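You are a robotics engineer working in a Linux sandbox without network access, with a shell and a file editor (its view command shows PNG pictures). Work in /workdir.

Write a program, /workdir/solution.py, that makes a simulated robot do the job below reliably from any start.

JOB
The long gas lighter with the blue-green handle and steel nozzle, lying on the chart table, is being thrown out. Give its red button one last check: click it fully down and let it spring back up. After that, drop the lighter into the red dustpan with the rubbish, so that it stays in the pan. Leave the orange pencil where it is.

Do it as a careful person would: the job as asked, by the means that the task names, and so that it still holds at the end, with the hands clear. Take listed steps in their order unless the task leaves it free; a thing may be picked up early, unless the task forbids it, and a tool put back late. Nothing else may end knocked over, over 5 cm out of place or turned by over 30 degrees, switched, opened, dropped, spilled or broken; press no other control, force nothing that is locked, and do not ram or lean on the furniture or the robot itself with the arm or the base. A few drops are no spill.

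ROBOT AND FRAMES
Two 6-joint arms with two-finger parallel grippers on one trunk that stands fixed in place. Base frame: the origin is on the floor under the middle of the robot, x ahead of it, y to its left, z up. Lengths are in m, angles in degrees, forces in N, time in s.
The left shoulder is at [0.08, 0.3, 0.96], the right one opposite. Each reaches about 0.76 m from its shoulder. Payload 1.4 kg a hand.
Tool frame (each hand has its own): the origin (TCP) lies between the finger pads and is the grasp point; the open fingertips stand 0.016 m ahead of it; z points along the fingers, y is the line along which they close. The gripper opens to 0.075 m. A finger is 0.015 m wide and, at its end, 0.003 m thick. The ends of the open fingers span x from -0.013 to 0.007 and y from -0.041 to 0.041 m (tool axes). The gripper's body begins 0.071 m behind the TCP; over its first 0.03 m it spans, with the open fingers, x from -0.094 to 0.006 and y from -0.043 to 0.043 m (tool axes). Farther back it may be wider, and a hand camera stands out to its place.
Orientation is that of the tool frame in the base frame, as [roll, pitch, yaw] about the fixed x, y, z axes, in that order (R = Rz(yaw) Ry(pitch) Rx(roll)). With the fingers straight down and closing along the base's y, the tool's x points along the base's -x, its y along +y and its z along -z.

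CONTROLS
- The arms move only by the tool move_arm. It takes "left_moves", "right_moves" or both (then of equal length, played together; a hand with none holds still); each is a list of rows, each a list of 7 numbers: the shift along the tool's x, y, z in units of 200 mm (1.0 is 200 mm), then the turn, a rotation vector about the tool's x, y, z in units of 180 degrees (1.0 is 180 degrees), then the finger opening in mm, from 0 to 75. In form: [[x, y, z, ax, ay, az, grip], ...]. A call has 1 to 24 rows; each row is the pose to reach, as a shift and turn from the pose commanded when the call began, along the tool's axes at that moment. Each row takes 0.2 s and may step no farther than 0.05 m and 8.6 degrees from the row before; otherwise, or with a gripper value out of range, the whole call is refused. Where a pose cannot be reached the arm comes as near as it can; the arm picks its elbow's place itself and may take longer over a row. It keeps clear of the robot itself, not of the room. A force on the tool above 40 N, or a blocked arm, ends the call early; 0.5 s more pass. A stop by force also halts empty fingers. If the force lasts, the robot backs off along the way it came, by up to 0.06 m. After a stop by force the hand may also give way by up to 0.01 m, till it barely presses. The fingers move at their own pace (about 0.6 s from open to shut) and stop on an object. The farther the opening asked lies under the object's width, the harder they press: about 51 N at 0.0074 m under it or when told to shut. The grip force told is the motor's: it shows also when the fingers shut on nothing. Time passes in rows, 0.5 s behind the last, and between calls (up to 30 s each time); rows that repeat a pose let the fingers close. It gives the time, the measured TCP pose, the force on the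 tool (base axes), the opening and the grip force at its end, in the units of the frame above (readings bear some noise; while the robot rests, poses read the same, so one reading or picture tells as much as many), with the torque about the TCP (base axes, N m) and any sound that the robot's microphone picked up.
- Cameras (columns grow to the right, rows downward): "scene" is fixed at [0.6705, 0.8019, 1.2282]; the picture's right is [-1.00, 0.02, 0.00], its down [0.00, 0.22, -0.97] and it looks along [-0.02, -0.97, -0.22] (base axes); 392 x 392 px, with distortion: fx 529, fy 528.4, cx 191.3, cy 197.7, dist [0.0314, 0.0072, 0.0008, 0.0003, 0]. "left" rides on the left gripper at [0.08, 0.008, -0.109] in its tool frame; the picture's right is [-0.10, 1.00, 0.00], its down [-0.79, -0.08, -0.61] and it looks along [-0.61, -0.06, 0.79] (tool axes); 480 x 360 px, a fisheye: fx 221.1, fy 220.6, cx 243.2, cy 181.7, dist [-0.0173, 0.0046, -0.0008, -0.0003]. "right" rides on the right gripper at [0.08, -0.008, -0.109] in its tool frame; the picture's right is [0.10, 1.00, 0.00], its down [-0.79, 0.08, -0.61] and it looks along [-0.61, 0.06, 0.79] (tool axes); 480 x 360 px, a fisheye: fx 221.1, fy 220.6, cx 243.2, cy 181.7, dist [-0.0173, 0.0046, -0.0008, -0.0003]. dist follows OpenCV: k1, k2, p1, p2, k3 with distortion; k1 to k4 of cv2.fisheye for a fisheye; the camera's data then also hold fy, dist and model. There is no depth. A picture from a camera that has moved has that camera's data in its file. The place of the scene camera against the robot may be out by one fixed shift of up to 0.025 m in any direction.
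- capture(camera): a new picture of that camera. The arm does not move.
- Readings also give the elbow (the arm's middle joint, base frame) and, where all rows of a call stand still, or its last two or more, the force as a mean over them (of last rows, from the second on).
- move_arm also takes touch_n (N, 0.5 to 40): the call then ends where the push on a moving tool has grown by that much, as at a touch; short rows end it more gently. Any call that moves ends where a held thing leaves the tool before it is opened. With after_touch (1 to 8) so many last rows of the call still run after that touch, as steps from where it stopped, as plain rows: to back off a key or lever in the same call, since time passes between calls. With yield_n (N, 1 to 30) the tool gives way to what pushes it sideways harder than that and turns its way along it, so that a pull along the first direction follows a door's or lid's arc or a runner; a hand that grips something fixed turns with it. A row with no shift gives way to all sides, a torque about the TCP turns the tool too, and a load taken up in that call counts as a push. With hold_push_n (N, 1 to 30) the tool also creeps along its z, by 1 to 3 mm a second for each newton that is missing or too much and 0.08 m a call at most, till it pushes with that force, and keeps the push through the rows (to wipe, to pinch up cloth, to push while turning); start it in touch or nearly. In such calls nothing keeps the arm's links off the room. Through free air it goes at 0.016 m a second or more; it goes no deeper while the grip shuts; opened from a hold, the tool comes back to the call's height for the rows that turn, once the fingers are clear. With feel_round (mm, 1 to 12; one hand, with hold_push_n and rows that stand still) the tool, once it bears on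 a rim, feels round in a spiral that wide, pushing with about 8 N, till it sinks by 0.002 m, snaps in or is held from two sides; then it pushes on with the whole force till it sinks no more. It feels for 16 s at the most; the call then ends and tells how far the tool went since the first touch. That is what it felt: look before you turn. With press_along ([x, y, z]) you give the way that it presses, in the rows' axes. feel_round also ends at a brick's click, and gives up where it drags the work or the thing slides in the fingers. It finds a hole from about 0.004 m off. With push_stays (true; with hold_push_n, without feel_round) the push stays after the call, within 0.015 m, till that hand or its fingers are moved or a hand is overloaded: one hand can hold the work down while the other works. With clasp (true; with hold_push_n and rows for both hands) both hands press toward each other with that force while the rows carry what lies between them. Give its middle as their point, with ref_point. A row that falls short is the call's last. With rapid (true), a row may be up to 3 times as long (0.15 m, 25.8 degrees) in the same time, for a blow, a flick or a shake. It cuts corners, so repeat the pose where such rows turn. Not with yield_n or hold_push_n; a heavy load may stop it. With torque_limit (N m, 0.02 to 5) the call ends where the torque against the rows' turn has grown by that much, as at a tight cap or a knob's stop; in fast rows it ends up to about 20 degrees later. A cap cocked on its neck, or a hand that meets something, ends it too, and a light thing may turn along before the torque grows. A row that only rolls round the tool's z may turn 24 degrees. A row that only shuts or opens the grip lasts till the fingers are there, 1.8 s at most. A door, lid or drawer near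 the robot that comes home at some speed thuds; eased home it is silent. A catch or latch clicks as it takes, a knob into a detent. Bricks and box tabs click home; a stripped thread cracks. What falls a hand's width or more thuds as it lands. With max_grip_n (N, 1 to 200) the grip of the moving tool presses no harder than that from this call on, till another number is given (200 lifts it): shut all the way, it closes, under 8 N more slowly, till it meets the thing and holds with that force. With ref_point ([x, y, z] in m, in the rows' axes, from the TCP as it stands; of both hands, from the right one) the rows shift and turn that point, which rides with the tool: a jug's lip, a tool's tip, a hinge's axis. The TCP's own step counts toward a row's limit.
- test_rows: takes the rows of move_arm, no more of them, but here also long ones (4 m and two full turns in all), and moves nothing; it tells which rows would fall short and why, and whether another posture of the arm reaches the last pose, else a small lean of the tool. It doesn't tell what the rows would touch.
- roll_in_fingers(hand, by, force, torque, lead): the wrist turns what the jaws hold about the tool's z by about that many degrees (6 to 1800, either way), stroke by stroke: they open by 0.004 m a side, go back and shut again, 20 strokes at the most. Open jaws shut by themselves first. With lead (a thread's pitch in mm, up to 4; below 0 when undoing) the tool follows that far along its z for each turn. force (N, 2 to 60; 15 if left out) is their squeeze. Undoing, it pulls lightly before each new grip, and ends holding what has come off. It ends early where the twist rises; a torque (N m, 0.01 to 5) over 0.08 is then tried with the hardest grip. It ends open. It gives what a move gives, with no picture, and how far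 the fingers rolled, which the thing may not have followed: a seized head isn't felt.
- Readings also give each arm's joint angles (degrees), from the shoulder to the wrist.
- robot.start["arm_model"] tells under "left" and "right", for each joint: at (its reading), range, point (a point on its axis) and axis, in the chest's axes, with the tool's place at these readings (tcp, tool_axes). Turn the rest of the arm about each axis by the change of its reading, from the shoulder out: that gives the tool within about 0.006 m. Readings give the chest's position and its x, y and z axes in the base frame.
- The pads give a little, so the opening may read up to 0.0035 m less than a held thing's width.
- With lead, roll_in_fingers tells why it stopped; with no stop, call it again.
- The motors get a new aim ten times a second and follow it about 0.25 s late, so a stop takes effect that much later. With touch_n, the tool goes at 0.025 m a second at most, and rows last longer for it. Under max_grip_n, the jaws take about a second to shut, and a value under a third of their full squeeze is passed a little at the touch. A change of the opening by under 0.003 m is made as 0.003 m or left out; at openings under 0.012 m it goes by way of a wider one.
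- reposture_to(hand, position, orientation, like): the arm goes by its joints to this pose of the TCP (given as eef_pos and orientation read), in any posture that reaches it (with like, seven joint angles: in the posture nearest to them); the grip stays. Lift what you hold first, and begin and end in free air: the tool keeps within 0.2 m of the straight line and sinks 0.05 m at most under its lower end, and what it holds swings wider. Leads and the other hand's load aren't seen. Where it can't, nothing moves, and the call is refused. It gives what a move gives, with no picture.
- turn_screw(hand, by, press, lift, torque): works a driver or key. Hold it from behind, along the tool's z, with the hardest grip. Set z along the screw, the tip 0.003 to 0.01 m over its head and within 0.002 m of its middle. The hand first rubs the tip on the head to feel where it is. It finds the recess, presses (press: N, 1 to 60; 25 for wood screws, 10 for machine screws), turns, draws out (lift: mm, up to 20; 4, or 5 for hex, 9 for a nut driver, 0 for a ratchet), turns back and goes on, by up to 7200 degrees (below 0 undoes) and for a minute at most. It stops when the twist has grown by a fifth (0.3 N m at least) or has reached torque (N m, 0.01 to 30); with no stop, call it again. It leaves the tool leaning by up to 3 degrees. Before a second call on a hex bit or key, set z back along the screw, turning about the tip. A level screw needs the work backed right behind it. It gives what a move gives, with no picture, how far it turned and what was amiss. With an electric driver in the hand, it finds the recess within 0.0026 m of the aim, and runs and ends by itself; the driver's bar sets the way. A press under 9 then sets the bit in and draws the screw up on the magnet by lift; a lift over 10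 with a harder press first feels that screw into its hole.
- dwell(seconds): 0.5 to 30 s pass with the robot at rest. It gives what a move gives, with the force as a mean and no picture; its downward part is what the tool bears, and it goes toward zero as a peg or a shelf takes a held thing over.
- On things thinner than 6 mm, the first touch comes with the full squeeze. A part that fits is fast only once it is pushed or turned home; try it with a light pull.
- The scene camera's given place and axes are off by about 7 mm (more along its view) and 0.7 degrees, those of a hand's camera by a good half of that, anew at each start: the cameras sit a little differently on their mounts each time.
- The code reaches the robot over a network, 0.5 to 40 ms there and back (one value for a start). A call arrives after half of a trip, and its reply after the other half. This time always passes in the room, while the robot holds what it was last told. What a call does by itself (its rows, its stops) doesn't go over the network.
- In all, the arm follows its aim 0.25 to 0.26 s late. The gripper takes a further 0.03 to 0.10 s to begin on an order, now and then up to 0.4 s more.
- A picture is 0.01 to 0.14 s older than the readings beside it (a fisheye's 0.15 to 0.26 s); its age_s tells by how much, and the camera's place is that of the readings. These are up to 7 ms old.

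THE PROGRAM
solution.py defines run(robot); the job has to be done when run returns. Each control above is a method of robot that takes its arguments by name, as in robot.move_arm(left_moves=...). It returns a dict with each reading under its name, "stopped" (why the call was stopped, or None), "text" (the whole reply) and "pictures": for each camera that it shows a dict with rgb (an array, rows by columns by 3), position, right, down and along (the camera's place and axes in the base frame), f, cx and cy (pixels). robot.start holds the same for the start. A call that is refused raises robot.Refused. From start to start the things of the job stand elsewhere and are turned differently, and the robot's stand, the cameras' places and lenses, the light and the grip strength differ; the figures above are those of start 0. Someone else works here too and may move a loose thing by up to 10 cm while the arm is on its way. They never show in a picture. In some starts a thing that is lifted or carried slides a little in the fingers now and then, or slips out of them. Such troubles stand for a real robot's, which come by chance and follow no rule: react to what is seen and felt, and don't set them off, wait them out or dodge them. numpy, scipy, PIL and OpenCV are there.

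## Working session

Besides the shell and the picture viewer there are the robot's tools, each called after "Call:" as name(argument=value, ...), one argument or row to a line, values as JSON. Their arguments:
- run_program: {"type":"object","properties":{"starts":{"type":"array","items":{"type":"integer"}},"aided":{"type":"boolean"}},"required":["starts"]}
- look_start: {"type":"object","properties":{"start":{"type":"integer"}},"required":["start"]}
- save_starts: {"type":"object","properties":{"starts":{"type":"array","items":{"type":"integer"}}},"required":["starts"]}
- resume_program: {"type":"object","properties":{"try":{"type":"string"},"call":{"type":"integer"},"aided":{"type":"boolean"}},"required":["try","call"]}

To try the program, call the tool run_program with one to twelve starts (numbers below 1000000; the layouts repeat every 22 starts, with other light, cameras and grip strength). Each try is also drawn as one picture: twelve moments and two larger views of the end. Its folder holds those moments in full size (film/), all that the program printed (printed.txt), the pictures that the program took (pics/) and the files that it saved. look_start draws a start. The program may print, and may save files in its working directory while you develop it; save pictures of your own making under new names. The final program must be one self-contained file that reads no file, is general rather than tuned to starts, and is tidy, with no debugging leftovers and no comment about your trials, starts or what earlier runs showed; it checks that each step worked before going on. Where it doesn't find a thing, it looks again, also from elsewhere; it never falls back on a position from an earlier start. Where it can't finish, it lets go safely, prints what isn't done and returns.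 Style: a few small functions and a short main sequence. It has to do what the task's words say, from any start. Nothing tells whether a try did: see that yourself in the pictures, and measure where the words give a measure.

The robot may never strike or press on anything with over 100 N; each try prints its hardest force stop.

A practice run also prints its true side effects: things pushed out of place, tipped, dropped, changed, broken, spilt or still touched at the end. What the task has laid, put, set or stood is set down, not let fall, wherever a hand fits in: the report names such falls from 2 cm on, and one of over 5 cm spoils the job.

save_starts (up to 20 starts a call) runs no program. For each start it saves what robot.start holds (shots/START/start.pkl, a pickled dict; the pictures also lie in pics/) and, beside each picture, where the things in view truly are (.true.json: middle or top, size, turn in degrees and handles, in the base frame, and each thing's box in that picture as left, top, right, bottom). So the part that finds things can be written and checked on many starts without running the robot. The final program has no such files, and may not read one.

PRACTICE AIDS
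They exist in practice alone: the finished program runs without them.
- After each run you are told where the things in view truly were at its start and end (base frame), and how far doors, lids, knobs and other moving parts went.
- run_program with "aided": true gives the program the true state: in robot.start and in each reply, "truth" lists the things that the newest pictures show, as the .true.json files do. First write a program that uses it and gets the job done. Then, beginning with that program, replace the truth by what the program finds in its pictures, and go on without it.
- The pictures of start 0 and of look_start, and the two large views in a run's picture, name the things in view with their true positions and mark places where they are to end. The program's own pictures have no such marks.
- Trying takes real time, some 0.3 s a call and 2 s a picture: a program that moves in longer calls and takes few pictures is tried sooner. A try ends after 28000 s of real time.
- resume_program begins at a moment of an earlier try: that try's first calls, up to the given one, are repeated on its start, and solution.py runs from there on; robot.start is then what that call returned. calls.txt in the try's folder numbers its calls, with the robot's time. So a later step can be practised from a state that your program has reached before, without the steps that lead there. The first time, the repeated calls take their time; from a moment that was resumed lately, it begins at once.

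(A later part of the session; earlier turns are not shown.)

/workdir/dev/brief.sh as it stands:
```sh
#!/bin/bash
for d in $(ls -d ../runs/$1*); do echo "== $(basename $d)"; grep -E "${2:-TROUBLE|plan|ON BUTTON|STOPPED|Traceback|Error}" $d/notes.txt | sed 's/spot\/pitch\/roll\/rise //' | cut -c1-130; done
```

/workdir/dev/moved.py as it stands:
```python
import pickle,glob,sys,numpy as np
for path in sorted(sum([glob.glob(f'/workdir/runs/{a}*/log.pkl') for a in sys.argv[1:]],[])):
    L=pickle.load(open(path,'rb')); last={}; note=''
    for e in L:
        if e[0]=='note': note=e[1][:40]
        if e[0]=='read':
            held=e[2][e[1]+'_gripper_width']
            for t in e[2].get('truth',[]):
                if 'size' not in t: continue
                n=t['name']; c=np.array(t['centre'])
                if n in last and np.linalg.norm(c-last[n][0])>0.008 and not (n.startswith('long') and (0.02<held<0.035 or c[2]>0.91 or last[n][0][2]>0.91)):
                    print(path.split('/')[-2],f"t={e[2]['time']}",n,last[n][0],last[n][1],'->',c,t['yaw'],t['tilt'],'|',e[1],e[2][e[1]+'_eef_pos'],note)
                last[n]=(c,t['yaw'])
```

```bash
cd /workdir/dev; ./brief.sh 010; python moved.py 010 | cut -c1-170; grep -B3 -A12 -m1 "ON BUTTON" ../runs/010_start16/notes.txt | cut -c1-140
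```

```text
== 010_start10
PRESS plan left 1.21 tilt 13.40 yaw 31.25
TROUBLE the lighter has moved
PRESS plan left 3.74 tilt 33.43 yaw 40.26
STOPPED stopped in row 5 (left hand): the arm was blocked (hand on something outside); the commanded pose is now the measured one
ON BUTTON [-5.1  2.2  2.4]
CARRY plan left False 15.49 11.60 (0.80 10.00 -40.00 29.00) tilts 40.95 59.45 x 39.11
TROUBLE something is in the hand's way
CARRY plan left False 15.63 11.27 (2.20 10.00 -30.00 25.00) tilts 40.95 53.99 x 39.11
CARRY plan left False 3.92 0 (0.80 10.00 -40.00 29.00) tilts 36.03 59.47 x 38.61
== 010_start12
PRESS plan left 0.09 tilt 6.00 yaw -0.00
ON BUTTON [ 2.8  2.3 -4.5]
CARRY plan right False 1.93 0.98 (0.80 0.00 10.00 3.00) tilts 18.00 20.51 x 37.16
CARRY plan right False 2.31 1.49 (0.80 0.00 0.00 0.00) tilts 27.00 27.00 x 38.18
CARRY plan right False 0.81 0 (0.80 0.00 0.00 0.00) tilts 28.06 28.06 x 41.65
== 010_start13
PRESS plan left 1.09 tilt 18.00 yaw -30.00
ON BUTTON [ 3.6  4.4 -6. ]
CARRY plan right False 10.43 4.86 (2.00 10.00 40.00 29.00) tilts 38.28 59.45 x 39.11
CARRY plan right False 6.19 0 (2.00 10.00 40.00 29.00) tilts 36.57 59.84 x 39.93
== 010_start14
PRESS plan left 0.16 tilt 6.00 yaw -15.00
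ON BUTTON [ 0.6  2.4 -2.1]
CARRY plan left False 5.53 0.93 (0.80 -30.00 10.00 29.00) tilts 27.00 57.80 x 1.82
CARRY plan left False 4.25 0 (0.80 -30.00 0.00 28.00) tilts 26.24 56.24 x 0.51
== 010_start15
PRESS plan left 0.40 tilt 6.00 yaw -30.00
ON BUTTON [-1.2  0.8 -1.1]
CARRY plan left False 2.53 0.98 (0.80 0.00 30.00 11.00) tilts 18.00 34.55 x 37.16
CARRY plan left False 1.55 0 (0.80 0.00 30.00 11.00) tilts 18.23 34.66 x 35.63
CARRY plan left False 1.44 0 (0.80 0.00 30.00 9.00) tilts 21.25 36.18 x 35.40
== 010_start16
PRESS plan left 2.25 tilt 24.00 yaw -60.00
TROUBLE the lighter has moved
PRESS plan left 3.17 tilt 30.54 yaw -63.01
STOPPED stopped in row 6 (left hand): the arm was blocked; the commanded pose is now the measured one
ON BUTTON [-2.3 -0.1  3.2]
CARRY plan left True 23.60 13.02 (10.60 0.00 0.00 0.00) tilts 40.95 36.00 x 39.11
TROUBLE something is in the hand's way
TROUBLE no hand can bring the lighter to the pan
TROUBLE no hand can bring the lighter to the pan
TROUBLE no hand can bring the lighter to the pan
TROUBLE no hand can bring the lighter to the pan
TROUBLE no hand can bring the lighter to the pan
TROUBLE no hand can bring the lighter to the pan
TROUBLE no hand can bring the lighter to the pan
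== 010_start7
PRESS plan left 0.16 tilt 6.00 yaw -15.00
ON BUTTON [ 0.7  2.6 -1.1]
CARRY plan right False 4.29 2.22 (0.80 0.00 20.00 7.00) tilts 36.00 40.52 x 39.11
CARRY plan right False 2.26 0 (0.80 0.00 30.00 12.00) tilts 36.09 45.59 x 38.27
== 010_start9
PRESS plan left 0.16 tilt 6.00 yaw -15.00
ON BUTTON [ 0.4 -1.6 -0. ]
CARRY plan left False 8.69 1.49 (0.80 -10.00 70.00 32.00) tilts 27.00 67.73 x 38.18
CARRY plan left False 7.33 0 (0.80 -10.00 70.00 33.00) tilts 26.56 67.73 x 37.74
CARRY plan left True 11.15 0 (10.70 -10.00 0.00 10.00) tilts 52.14 42.14 x 29.98
CARRY plan left False 6.44 0 (0.80 -10.00 70.00 29.00) tilts 28.05 67.73 x 40.80
010_start10 t=23.3 long gas lighter [0.575 0.267 0.892] -148.0 -> [0.644 0.295 0.892] -148.0 0 | left [0.6021, 0.2821, 0.9608] find teal (0.99 1.00 1.00 1.58 (1.54 1.1
010_start10 t=24.1 long gas lighter [0.644 0.295 0.892] -148.0 -> [0.663 0.303 0.892] -148.0 0 | left [0.6049, 0.2811, 0.9643] settle 0 [-1.7  0.2 -3.3] slack 8 [-8.3 
010_start10 t=56.6 long gas lighter [0.667 0.303 0.892] -148.0 -> [0.675 0.302 0.892] -148.0 0 | left [0.696, 0.3215, 0.9218] bear 7.00 [ 0.2 -0.4 10.3] [690.7 320.3 
010_start10 t=63.0 long gas lighter [0.681 0.302 0.892] -148.0 -> [0.695 0.301 0.892] -146.0 0 | left [0.7151, 0.3231, 0.9315] bear 28.00 [-8.7  0.3 28.2] [699.2 320.3
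010_start10 t=65.3 long gas lighter [0.695 0.301 0.892] -146.0 -> [0.669 0.299 0.892] -149.0 0 | left [0.6931, 0.3196, 0.9322] ON BUTTON [-5.1  2.2  2.4]
010_start10 t=68.0 long gas lighter [0.663 0.299 0.892] -149.0 -> [0.655 0.298 0.892] -150.0 0 | left [0.6805, 0.3175, 0.9728] ON BUTTON [-5.1  2.2  2.4]
010_start10 t=147.3 long gas lighter [0.645 0.03  0.907] 144.0 -> [0.646 0.03  0.898] 140.0 90 | left [0.6556, -0.0012, 0.9316] settle 0 [ 1.  -0.6 -6.9] slack 18 [ 5.8
010_start13 t=98.8 long gas lighter [ 0.714 -0.133  0.903] -135.0 -> [ 0.721 -0.135  0.896] -137.0 0 | right [0.7333, -0.1074, 0.9143] settle 1 [-0.4  0.  -5.8] slack 4 [
010_start15 t=81.5 long gas lighter [ 0.54  -0.02   0.906] -152.0 -> [ 0.542 -0.024  0.896] -153.0 0 | left [0.5683, -0.001, 0.9185] settle 0 [0.7 0.  0.7] slack 34 [ 4.5
010_start16 t=22.5 long gas lighter [0.598 0.166 0.892] 152.0 -> [0.614 0.117 0.892] 151.0 0 | left [0.6257, 0.1485, 0.9615] find teal (0.95 1.00 1.00 1.55 (1.57 1.2
010_start16 t=23.2 long gas lighter [0.614 0.117 0.892] 151.0 -> [0.617 0.108 0.892] 151.0 0 | left [0.625, 0.1477, 0.9671] settle 0 [-0.3 -0.3 -6.8] slack 16 [11.8
010_start16 t=60.0 long gas lighter [0.619 0.107 0.892] 151.0 -> [0.629 0.104 0.892] 151.0 0 | left [0.6486, 0.09, 0.9245] bear 7.00 [-1.  -0.5  9.3] [640.6  92.6 
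010_start16 t=66.5 long gas lighter [0.638 0.102 0.892] 150.0 -> [0.65  0.098 0.892] 150.0 0 | left [0.6679, 0.0822, 0.9324] bear 28.00 [-4.5  1.3 27.6] [654.2  88.8
010_start16 t=68.9 long gas lighter [0.652 0.097 0.892] 150.0 -> [0.626 0.105 0.892] 151.0 0 | left [0.6478, 0.0909, 0.9332] ON BUTTON [-2.3 -0.1  3.2]
010_start16 t=69.8 long gas lighter [0.626 0.105 0.892] 151.0 -> [0.618 0.107 0.892] 152.0 0 | left [0.6402, 0.0904, 0.9344] ON BUTTON [-2.3 -0.1  3.2]
STOPPED stopped in row 6 (left hand): the arm was blocked; the commanded pose is now the measured one
bear 33.40 [-13.3   3.9   2.2] [667.9  82.2 932.4]
track teal 0.99 0.78 0.32 [ 3.8  2.2 -6.8] [ 3.4 -8.9  0.1]
ON BUTTON [-2.3 -0.1  3.2]
in pan [ -61.5 -174.5 -301.5] [224.8 224.1 223.3]
CARRY plan left True 23.60 13.02 spot/pitch/roll/rise (10.60 0.00 0.00 0.00) tilts 40.95 36.00 x 39.11
travel left 2 27.11 [-25.   55.   19.5  59.   13.1  17.6]
find red None
find teal (0.97 1.00 1.00 1.39 (0.96 0.90 0) [680.5  71.9 892. ] 150.07)
settle 0 [ -1.8   0.2 -11.5] slack 14 [10.6 -5.9  1.7]
settle 1 [2.1 0.2 9.5] slack 14 [12.5 -5.7  3.1]
TROUBLE something is in the hand's way
travel left 1 16.03 [ 20.5 -14.3  73.   89.4   0.   -0. ]
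travel right 1 158.72 [22.2  4.4 56.2 87.4 -0.   0. ]
find red (0.88 1.00 0.89 1.31 (1.01 0.40 0) [ 656.4 -176.7  880. ] -30.78)
find teal (0.97 1.00 1.00 1.52 (1.33 0.20 0) [680.5  71.2 892. ] 151.16)
```

```bash
cd /workdir; ls; ls dev; wc -l dev/p*.py; cat dev/build.sh
```

```text
__pycache__
dev
pics
runs
shots
solution.py
start0
tbl.py
ba.py
base0.py
bench.py
brief.sh
btn.py
build.sh
cam.py
col.py
e1.py
e2.py
kin.py
load.py
lv.py
moved.py
p0_head.py
p1_shapes.py
p2_vision.py
p2b_room.py
p3_chain.py
p4_plan.py
p5_arm.py
p6_survey.py
p7_job.py
p9_debug.py
rect.py
sheet.py
st.py
t1.py
t10.py
t11.py
t12.py
t13.py
t14.py
t15.py
t16.py
t17.py
t18.py
t19.py
t2.py
t20.py
t21.py
t22.py
t23.py
t24.py
t3.py
t4.py
t5.py
t6.py
t7.py
t8.py
t9.py
util.py
x1.py
x2.py
zoom.py
   89 dev/p0_head.py
   77 dev/p1_shapes.py
  234 dev/p2_vision.py
   32 dev/p2b_room.py
   78 dev/p3_chain.py
  254 dev/p4_plan.py
  109 dev/p5_arm.py
  142 dev/p6_survey.py
  206 dev/p7_job.py
   14 dev/p9_debug.py
 1235 total
#!/bin/bash
cd /workdir/dev
P="p0_head.py p1_shapes.py p2_vision.py p2b_room.py p3_chain.py p4_plan.py p5_arm.py p6_survey.py p7_job.py"
if [ "$1" = final ]; then cat $P | grep -v '#dbg$' > ../solution.py; else cat $P p9_debug.py $2 > ../solution.py; fi
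python -m py_compile ../solution.py && wc -l ../solution.py
```

```bash
cd /workdir/dev; cat p0_head.py p1_shapes.py p2_vision.py
```

```text
"""Click the gas lighter's button once, then put the lighter into the dustpan.

Things are found by fitting their outlines to camera pictures. Poses are 4 x 4 matrices in the base frame.
"""
import contextlib
import functools
import itertools

import cv2
import numpy as np
from scipy.optimize import least_squares
from scipy.spatial.transform import Rotation

TABLE = 0.88
UP = np.array([0.0, 0.0, 1.0])


LOG = [] #dbg
def fmt(x): #dbg
    if isinstance(x, (tuple, list)): return '(' + ' '.join(map(fmt, x)) + ')' #dbg
    if isinstance(x, np.ndarray): return np.array2string(x, precision=1, suppress_small=True, max_line_width=200) #dbg
    return f'{x:.2f}' if isinstance(x, (float, np.floating)) else str(x) #dbg
def note(*a): LOG.append(('note', ' '.join(map(fmt, a)))) #dbg
class Trouble(Exception):
    """A step could not be done."""


# ---------------------------------------------------------------- geometry

def unit(v):
    return v / np.maximum(np.linalg.norm(v, axis=-1, keepdims=True), 1e-12)


def dot(a, b):
    return (a * b).sum(-1)


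def frame(position=(0, 0, 0), turn=(0, 0, 0)):
    """Poses from positions and rotation vectors in degrees."""
    position, turn = np.broadcast_arrays(np.asarray(position, float), np.asarray(turn, float))
    pose = np.zeros(position.shape[:-1] + (4, 4))
    pose[..., :3, :3] = Rotation.from_rotvec(np.radians(turn).reshape(-1, 3)).as_matrix().reshape(pose[..., :3, :3].shape)
    pose[..., :3, 3] = position
    pose[..., 3, 3] = 1
    return pose


def about(axis, degrees):
    return frame(turn=np.multiply.outer(degrees, np.eye(3)["xyz".index(axis)]))


def inv(pose):
    return np.linalg.inv(pose)


def place(pose):
    return pose[..., :3, 3]


def carry(pose, points):
    """Points given in the frame of each pose, in the base frame."""
    return np.asarray(points, float) @ np.swapaxes(pose[..., :3, :3], -1, -2) + pose[..., None, :3, 3]


def raised(pose, height):
    return frame(np.multiply.outer(height, UP)) @ pose


def rotvec(pose):
    return np.degrees(Rotation.from_matrix(pose[:3, :3]).as_rotvec())


def alike(pose, other, shift, turn):
    change = inv(pose) @ other
    return np.linalg.norm(place(change)) < shift and np.linalg.norm(rotvec(change)) < turn


def bearing(v):
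    return np.degrees(np.arctan2(v[..., 1], v[..., 0]))


def lattice(*axes):
    return np.array(list(itertools.product(*axes)), float)


def ramp(value, low, high):
    return np.clip((value - low) / (high - low), 0, 1)


# ---------------------------------------------------------------- shapes

# The lighter's frame: origin in the middle of the handle, x towards the nozzle, z through the button.
HANDLE = np.array([0.060, 0.014, 0.012])
BUTTON = np.array([0.035, 0.0, 0.019])
NOZZLE_END = 0.195
# The pan's frame: origin on the table under the middle of the floor, x towards the lip.
PAN_BACK, PAN_KNEE, PAN_STEP, PAN_LIP, PAN_GRIP = -0.086, -0.037, 0.087, 0.130, -0.213
PAN_SIDE, PAN_HEIGHT, PAN_TOP, STEP_HEIGHT = 0.1225, 0.047, 0.064, 0.009
FINGERTIP = np.array([0.001, 0.0, 0.016])


def rounded_box(half, radius):
    ball = unit(lattice([0.01, 0.6, 1], [0.01, 0.6, 1], [0.01, 0.6, 1]))
    return (lattice([-1, 1], [-1, 1], [-1, 1])[:, None] * (half - radius + radius * ball)).reshape(-1, 3)


def disc(radius, count=16):
    angles = np.linspace(0, 2 * np.pi, count, endpoint=False)
    return radius * np.stack([np.cos(angles), np.sin(angles), 0 * angles], -1)


def mirrored(points):
    return np.vstack([points, np.multiply(points, [1, -1, 1])])


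NOZZLE = np.vstack([disc(0.005, 8)[:, ::-1] + [x, 0, 0] for x in (HANDLE[0], NOZZLE_END)])


def hand_parts(opening):
    """Convex parts of the gripper in the tool frame."""
    blade = np.array([[0.007, 0.003, 0.016], [-0.005, 0.003, 0.016], [0.007, 0.022, -0.05], [-0.06, 0.022, -0.04],
                      [0.007, 0.022, -0.07], [-0.06, 0.022, -0.07]])
    root = lattice([-0.094, -0.045], [0.022], [-0.04, -0.07])
    fingers = [(np.vstack([part, part * [1, 0, 1]]) + [0, opening / 2, 0]) * [1, side, 1]
               for part in (blade, root) for side in (1, -1)]
    body = lattice([-0.094, 0.007], [-0.045, 0.045], [-0.06, -0.09])
    barrel = np.vstack([disc(0.03, 8) + [-0.044, 0, z] for z in (-0.09, -0.15, -0.2)])
    return fingers + [body, barrel]


class Thing:
    """What a thing looks like: convex parts with their colours, and weighted probes for a coarse search."""

    def __init__(self, colour, parts, probes, rests, span):
        self.colour, self.parts, self.rests, self.span = colour, parts, rests, span
        self.probes = [(np.array(points, float), colour, weight) for points, colour, weight in probes]


LIGHTER = Thing(
    "teal",
    parts=[(rounded_box(HANDLE, 0.0075), "handle", 0.004),
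           (np.vstack([disc(0.008) + BUTTON, disc(0.008) + BUTTON - 0.003 * UP]), "red", 0.003)],
    probes=[(lattice(np.linspace(-0.052, 0.018, 8), [-0.007, 0.007], [0]), "teal", 1.0),
            (lattice([0.052], [-0.007, 0.007], [0]), "teal", 0.2),
            (disc(0.003, 4) + BUTTON - 0.002 * UP, "button", 0.3),
            (lattice(np.linspace(0.08, 0.18, 6), [0], [0]), "pale", 0.1),
            (lattice([-0.05, -0.02, 0.02, 0.05], [-0.03, 0.03], [-0.01]), "teal", -0.6),
            (lattice([-0.08, 0.08], [0], [0]), "teal", -0.4)],
    rests=[frame([0, 0, HANDLE[2]])] + [frame([0, 0, HANDLE[1]], [roll, 0, 0]) for roll in (90, -90)],
    span=0.03)

PAN = Thing(
    "red",
    parts=[(mirrored([[PAN_BACK, PAN_SIDE, 0], [PAN_BACK, PAN_SIDE, PAN_HEIGHT], [PAN_KNEE, PAN_SIDE, PAN_HEIGHT],
                      [PAN_LIP, PAN_SIDE, 0]]), "pan", 0.008),
           (mirrored([[PAN_STEP, 0.119, STEP_HEIGHT], [PAN_STEP, 0.119, 0.002], [PAN_LIP, 0.12, 0]]), "dark", 0.008)],
    probes=[(lattice(np.linspace(-0.07, 0.07, 5), np.linspace(-0.105, 0.105, 7), [0.005]), "red", 0.7),
            (lattice(np.linspace(-0.195, -0.105, 5), [0], [0.047]), "red", 0.15),
            (lattice([0.1, 0.118], np.linspace(-0.1, 0.1, 6), [0.004]), "dark", 0.45),
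            (lattice([0.1, 0.118, 0.15], np.linspace(-0.1, 0.1, 6), [0.004]), "red", -0.4),
            (lattice([-0.06, 0, 0.06], [-0.15, 0.15], [0.025]), "red", -0.3),
            (lattice([-0.12], [-0.1, -0.05, 0.05, 0.1], [0.04]), "red", -0.3)],
    rests=[frame()],
    span=0.09)


# ---------------------------------------------------------------- seeing

def colour_masks(rgb):
    """Soft masks, 0 to 1, of the colours that matter, and each pixel's tint."""
    r, g, b = np.moveaxis(cv2.GaussianBlur(rgb, (0, 0), 0.7) + 3, -1, 0)
    brightest = np.maximum(r, g)
    teal = ramp(g / r, 1.1, 1.24) * ramp(b / g, 0.62, 0.74) * ramp(b / g, 1.35, 1.2)
    red = ramp((g - b) / np.maximum(r - b, 1), 0.36, 0.26) * ramp(g / r, 0.75, 0.62)
    pale = ramp((brightest - b) / (brightest + 15), 0.41, 0.28) * (1 - teal)
    dark = pale * ramp(brightest, 175, 140)
    return dict(teal=teal, red=red, pale=pale, dark=dark, tint=np.dstack([g / r, b / r]),
                handle=0.62 * ramp(g / r, 0.76, 0.92) + 0.38 * ramp(g / r, 1.02, 1.3),
                button=red * ramp(r / g, 1.7, 2.6),
                pan=np.minimum(red + dark, 1),
                yellow=ramp((g - b) / r, 0.42, 0.5) * ramp(g / r, 0.66, 0.72))


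def sample(image, pixels):
    flat = np.clip(pixels, -9, 9999).reshape(-1, 2).astype(np.float32)
    rows = np.resize(flat, (len(flat) // 1000 + 1, 1000, 2))
    values = cv2.remap(image, rows, None, cv2.INTER_LINEAR).reshape((-1,) + image.shape[2:])
    return values[:len(flat)].reshape(pixels.shape[:-1] + image.shape[2:])


class View:
    """A picture with its camera, and the mask of the pixels that nothing of the robot is known to hide."""

    def __init__(self, picture):
        self.rgb = np.asarray(picture["rgb"], np.float32)
        self.masks = colour_masks(self.rgb)
        axes = Rotation.from_matrix(np.array([picture[k] for k in ("right", "down", "along")]).T)
        self.pose = frame(picture["position"], np.degrees(axes.as_rotvec()))
        self.focal = np.array([picture["f"], picture.get("fy", picture["f"])])
        self.centre = np.array([picture["cx"], picture["cy"]])
        self.fisheye = picture.get("model") == "fisheye"
        self.bend = [*np.array(picture.get("dist", np.zeros(4)))[3 if self.fisheye else 1::-1], 1]
        lit = cv2.blur(self.rgb.max(-1), (3, 3)) > 8 if self.fisheye else np.ones(self.rgb.shape[:2])
        self.clear = cv2.erode(lit.astype(np.float32), np.ones((5, 5)), borderValue=0)

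    def pixels(self, points):
        v = (points - place(self.pose)) @ self.pose[:3, :3]
        r = np.maximum(np.hypot(v[..., 0], v[..., 1]), 1e-9)
        t = np.arctan2(r, v[..., 2]) if self.fisheye else r / np.maximum(v[..., 2], 1e-6)
        return v[..., :2] * (t * np.polyval(self.bend, np.minimum(t * t, 2)) / r)[..., None] * self.focal + self.centre

    def rays(self, pixels):
        d = (pixels - self.centre) / self.focal
        t = s = np.maximum(np.linalg.norm(d, axis=-1), 1e-9)
        for _ in range(4):
            t = s / np.polyval(self.bend, t * t)
        t = t if self.fisheye else np.arctan(t)
        return np.concatenate([d * (np.sin(t) / s)[..., None], np.cos(t)[..., None]], -1) @ self.pose[:3, :3].T

    def on_level(self, pixels, height):
        rays = self.rays(pixels)
        return place(self.pose) + rays * ((height - self.pose[2, 3]) / np.minimum(rays[..., 2:], -1e-3))

    def outline(self, corners, spacing):
        """Points round the silhouette of a convex body, and the direction of the edge at each."""
        rays = unit(corners - place(self.pose))
        middle = unit(rays.mean(0))
        across = unit(np.cross(middle, self.pose[:3, 0] + 0.3 * self.pose[:3, 1]))
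        flat = rays @ np.stack([across, np.cross(middle, across)], -1) / np.maximum(rays @ middle, 0.02)[:, None]
        ring = corners[cv2.convexHull((1000 * flat).astype(np.float32), returnPoints=False).ravel()]
        edges = np.roll(ring, -1, 0) - ring
        ends = np.cumsum(np.linalg.norm(edges, axis=1))
        steps = np.arange(spacing / 2, ends[-1], spacing)
        which = np.searchsorted(ends, steps)
        along = unit(edges[which])
        return ring[which] + edges[which] - along * (ends[which] - steps)[:, None], along

    def hide(self, corners, margin=3):
        polygon = self.pixels(self.outline(corners, 0.003)[0])
        polygon = np.clip(polygon, -2000, 2000).round().astype(np.int32)
        cv2.fillPoly(self.clear, [polygon], 0)
        cv2.polylines(self.clear, [polygon], True, 0, 2 * margin)

    def hide_lighter(self, pose):
        for part in (LIGHTER.parts[0][0], NOZZLE):
            self.hide(carry(pose, part), 8)

    def colour(self, name, points):
        """The colour's strength at points in space, and whether they are in view."""
        pixels = self.pixels(points)
        return sample(self.masks[name], pixels), sample(self.clear, pixels)

    def share(self, name, points):
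        """The share of each set of points that is seen to have the colour."""
        return np.multiply(*self.colour(name, points)).mean(-1)


def edges_near(view, pose, part, reach):
    """For points on a part's outline: the pixel where its colour really ends, and whether there is such a pixel."""
    corners, colour, spacing = part
    points, along = view.outline(carry(pose, corners), spacing)
    pixels = view.pixels(points)
    normals = unit(view.pixels(points + 1e-4 * along) - pixels)[:, ::-1] * [1, -1]
    steps = np.arange(-reach - 2.5, reach + 2.6, 0.5)
    lines = pixels[:, None] + normals[:, None] * steps[:, None]
    windows = np.lib.stride_tricks.sliding_window_view
    inside, clear = (windows(sample(image, lines), 11, 1) for image in (view.masks[colour], view.clear))
    drop = (inside[..., :5].mean(-1) - inside[..., 6:].mean(-1)) * clear.min(-1)
    best = (drop - 0.25 * np.abs(steps[5:-5]) / reach).argmax(1)
    found = drop[np.arange(len(best)), best] > 0.3
    edge = pixels + normals * steps[5:-5][best, None]
    profile = sample(view.rgb, edge[:, None] + normals[:, None] * np.linspace(-2.5, 2.5, 11)[:, None])
    contrast = profile[:, :1] - profile[:, -1:]
    share = np.clip(dot(profile - profile[:, -1:], contrast) / (dot(contrast, contrast) + 1), 0, 1)
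    edge += normals * (0.5 * share.sum(1) - 2.75)[:, None]
    seen = sample(view.clear, pixels) > 0.9
    return carry(inv(pose), points), edge, normals, found & seen, seen


class Sighting:
    """A thing's pose fitted to one picture; `doubt` gives the weighted misfit to what is known beforehand."""

    def __init__(self, view, thing, pose, doubt):
        self.view, self.pose = view, pose
        scale = view.focal[0] / np.linalg.norm(place(pose) - place(view.pose))
        for reach in np.maximum(scale * thing.span * np.array([0.3, 0.25, 0.15, 0.08, 0, 0]), 2.5):
            per_part = [edges_near(view, self.pose, part, reach) for part in thing.parts]
            points, edge, normals, found, seen = (np.concatenate(column) for column in zip(*per_part))

            def miss(step):
                return dot(view.pixels(carry(self.moved(step), points)) - edge, normals)

            def cost(step):
                error = miss(step)[found]
                return np.r_[0.7 * error / (1 + (error / (0.35 * reach)) ** 2) ** 0.35, doubt(self.moved(step))]

            step = least_squares(cost, np.zeros(6), max_nfev=12).x
            good = found & (np.abs(miss(step)) < 1.3)
            self.pose = self.moved(step)
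        self.seen = seen.mean()
        self.match = good.sum() / max(seen.sum(), 1)
        self.detail = good[len(per_part[0][0]):].mean()

    def moved(self, step):
        return self.pose @ frame(step[:3] / 1000, step[3:])


def lying(view, rest, pan):
    """The misfit of a pose to a thing that lies level with the pan, or else with the table as the camera has it."""
    def doubt(pose):
        ground = pose @ inv(rest)
        if pan:
            ground = inv(pan.pose) @ ground
            return np.r_[np.degrees(ground[:2, 2]) / 2, (ground[2, 3] - 0.001) / 0.003]
        height = carry(inv(ground), [place(view.pose)])[0, 2]
        return np.r_[np.degrees(ground[:2, 2]) / 3, (height - view.pose[2, 3] + TABLE) / 0.008]
    return doubt


def levelled(pose, rest):
    return frame([*pose[:2, 3], TABLE], [0, 0, bearing(pose[:3, 0])]) @ rest


def guesses(view, thing):
    """The best coarse poses of a thing on the table: one for each large patch of its colour within reach."""
    mask = (view.masks[thing.colour] * view.clear > 0.5).astype(np.uint8)
    count, labels, stats, _ = cv2.connectedComponentsWithStats(mask)
    shifts = np.linspace(-thing.span, thing.span, 9)
    grid = lattice(shifts, shifts, range(0, 360, 10))
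    found = []
    for label in 1 + np.argsort(-stats[1:, cv2.CC_STAT_AREA])[:8]:
        spot = np.median(view.on_level(np.argwhere(labels == label)[:, ::-1], TABLE + 0.015), 0)
        if stats[label, cv2.CC_STAT_AREA] < 30 or spot[0] < 0.05 or np.hypot(*spot[:2]) > 1.15:
            continue
        grounds = frame([*spot[:2], TABLE] + grid * [1, 1, 0], grid * [0, 0, 1])
        for rest in thing.rests:
            score = 0
            for points, colour, weight in thing.probes:
                strength, clear = view.colour(colour, carry(grounds @ rest, points))
                score = score + weight * (clear * (1.3 * strength - 0.3 if weight > 0 else strength)).mean(-1)
            turned = np.cos(np.radians(grid[:, 2] - grid[score.argmax(), 2])) < 0
            found += [(score[k], grounds[k] @ rest, rest) for k in (score.argmax(), (score * turned).argmax())]
    return sorted(found, key=lambda guess: -guess[0])


def find(view, thing, pan=None):
    """The thing as it lies on the table in this picture, or None."""
    sightings = []
    for score, pose, rest in guesses(view, thing)[:4]:
        if score > 0.6:
            sighting = Sighting(view, thing, pose, lying(view, rest, pan))
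            sighting.level = levelled(sighting.pose, rest)
            misfit = np.linalg.norm(lying(view, rest, pan)(sighting.pose))
            sighting.merit = sighting.match * sighting.seen + 0.3 * score + 0.15 * sighting.detail - 0.02 * misfit
            sighting.dbg = (round(float(score), 2), round(float(misfit), 1), [r is rest for r in thing.rests].index(True)) #dbg
            if sighting.match > 0.6 and sighting.seen > 0.45:
                sightings.append(sighting)
    best = max(sightings, key=lambda s: s.merit, default=None) #dbg
    note('find', thing.colour, best and (best.match, best.seen, best.detail, best.merit, best.dbg, 1000 * place(best.level), bearing(best.level[:3, 0]))) #dbg
    return max(sightings, key=lambda sighting: sighting.merit, default=None)


def find_both(view):
    pan = find(view, PAN)
    return find(view, LIGHTER, pan if pan and pan.merit > 1 else None), pan


def track(view, thing, pose, shift=0.008, turn=3.0):
    """The thing near a known pose, or None."""
    def doubt(other):
        change = inv(pose) @ other
        return np.r_[place(change) / shift, rotvec(change) / turn]

    sighting = Sighting(view, thing, pose, doubt)
    if thing is LIGHTER: note('track', thing.colour, sighting.match, sighting.seen, sighting.detail, 1000 * place(inv(pose) @ sighting.pose), rotvec(inv(pose) @ sighting.pose)) #dbg
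    if thing is LIGHTER: LOG.append(('fit', thing.colour, sighting.pose)) #dbg
    return sighting if sighting.match > 0.6 and sighting.seen > 0.2 else None


def track_any(view, thing, poses, shift, turn):
    """The best sighting of a thing near any of several poses, or None."""
    sightings = filter(None, (track(view, thing, pose, shift, turn) for pose in poses))
    return max(sightings, key=lambda sighting: (sighting.match - 0.5) * sighting.seen, default=None)


def fingertips(views, expected_pixels):
    """Pixels of the two open fingertips: the top of what is colourless in all the pictures."""
    chroma = np.max([np.ptp(view.rgb, axis=-1) for view in views], 0)
    tips = []
    for expected in expected_pixels:
        left, top = np.round(expected - [22, 22]).astype(int)
        window = cv2.resize(cv2.GaussianBlur(chroma[top:top + 60, left:left + 45], (0, 0), 0.6), None, fx=4, fy=4)
        level = np.percentile(window, [8, 60]) @ [0.55, 0.45]
        _, labels, stats, _ = cv2.connectedComponentsWithStats((window < level).astype(np.uint8))
        finger = np.argwhere(labels == 1 + stats[1:, cv2.CC_STAT_AREA].argmax())
        apex = finger[finger[:, 0] <= finger[:, 0].min() + 8]
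        tips.append([left + (apex[:, 1].mean() - 1.5) / 4, top + (apex[:, 0].min() - 2) / 4])
    return np.array(tips)
```

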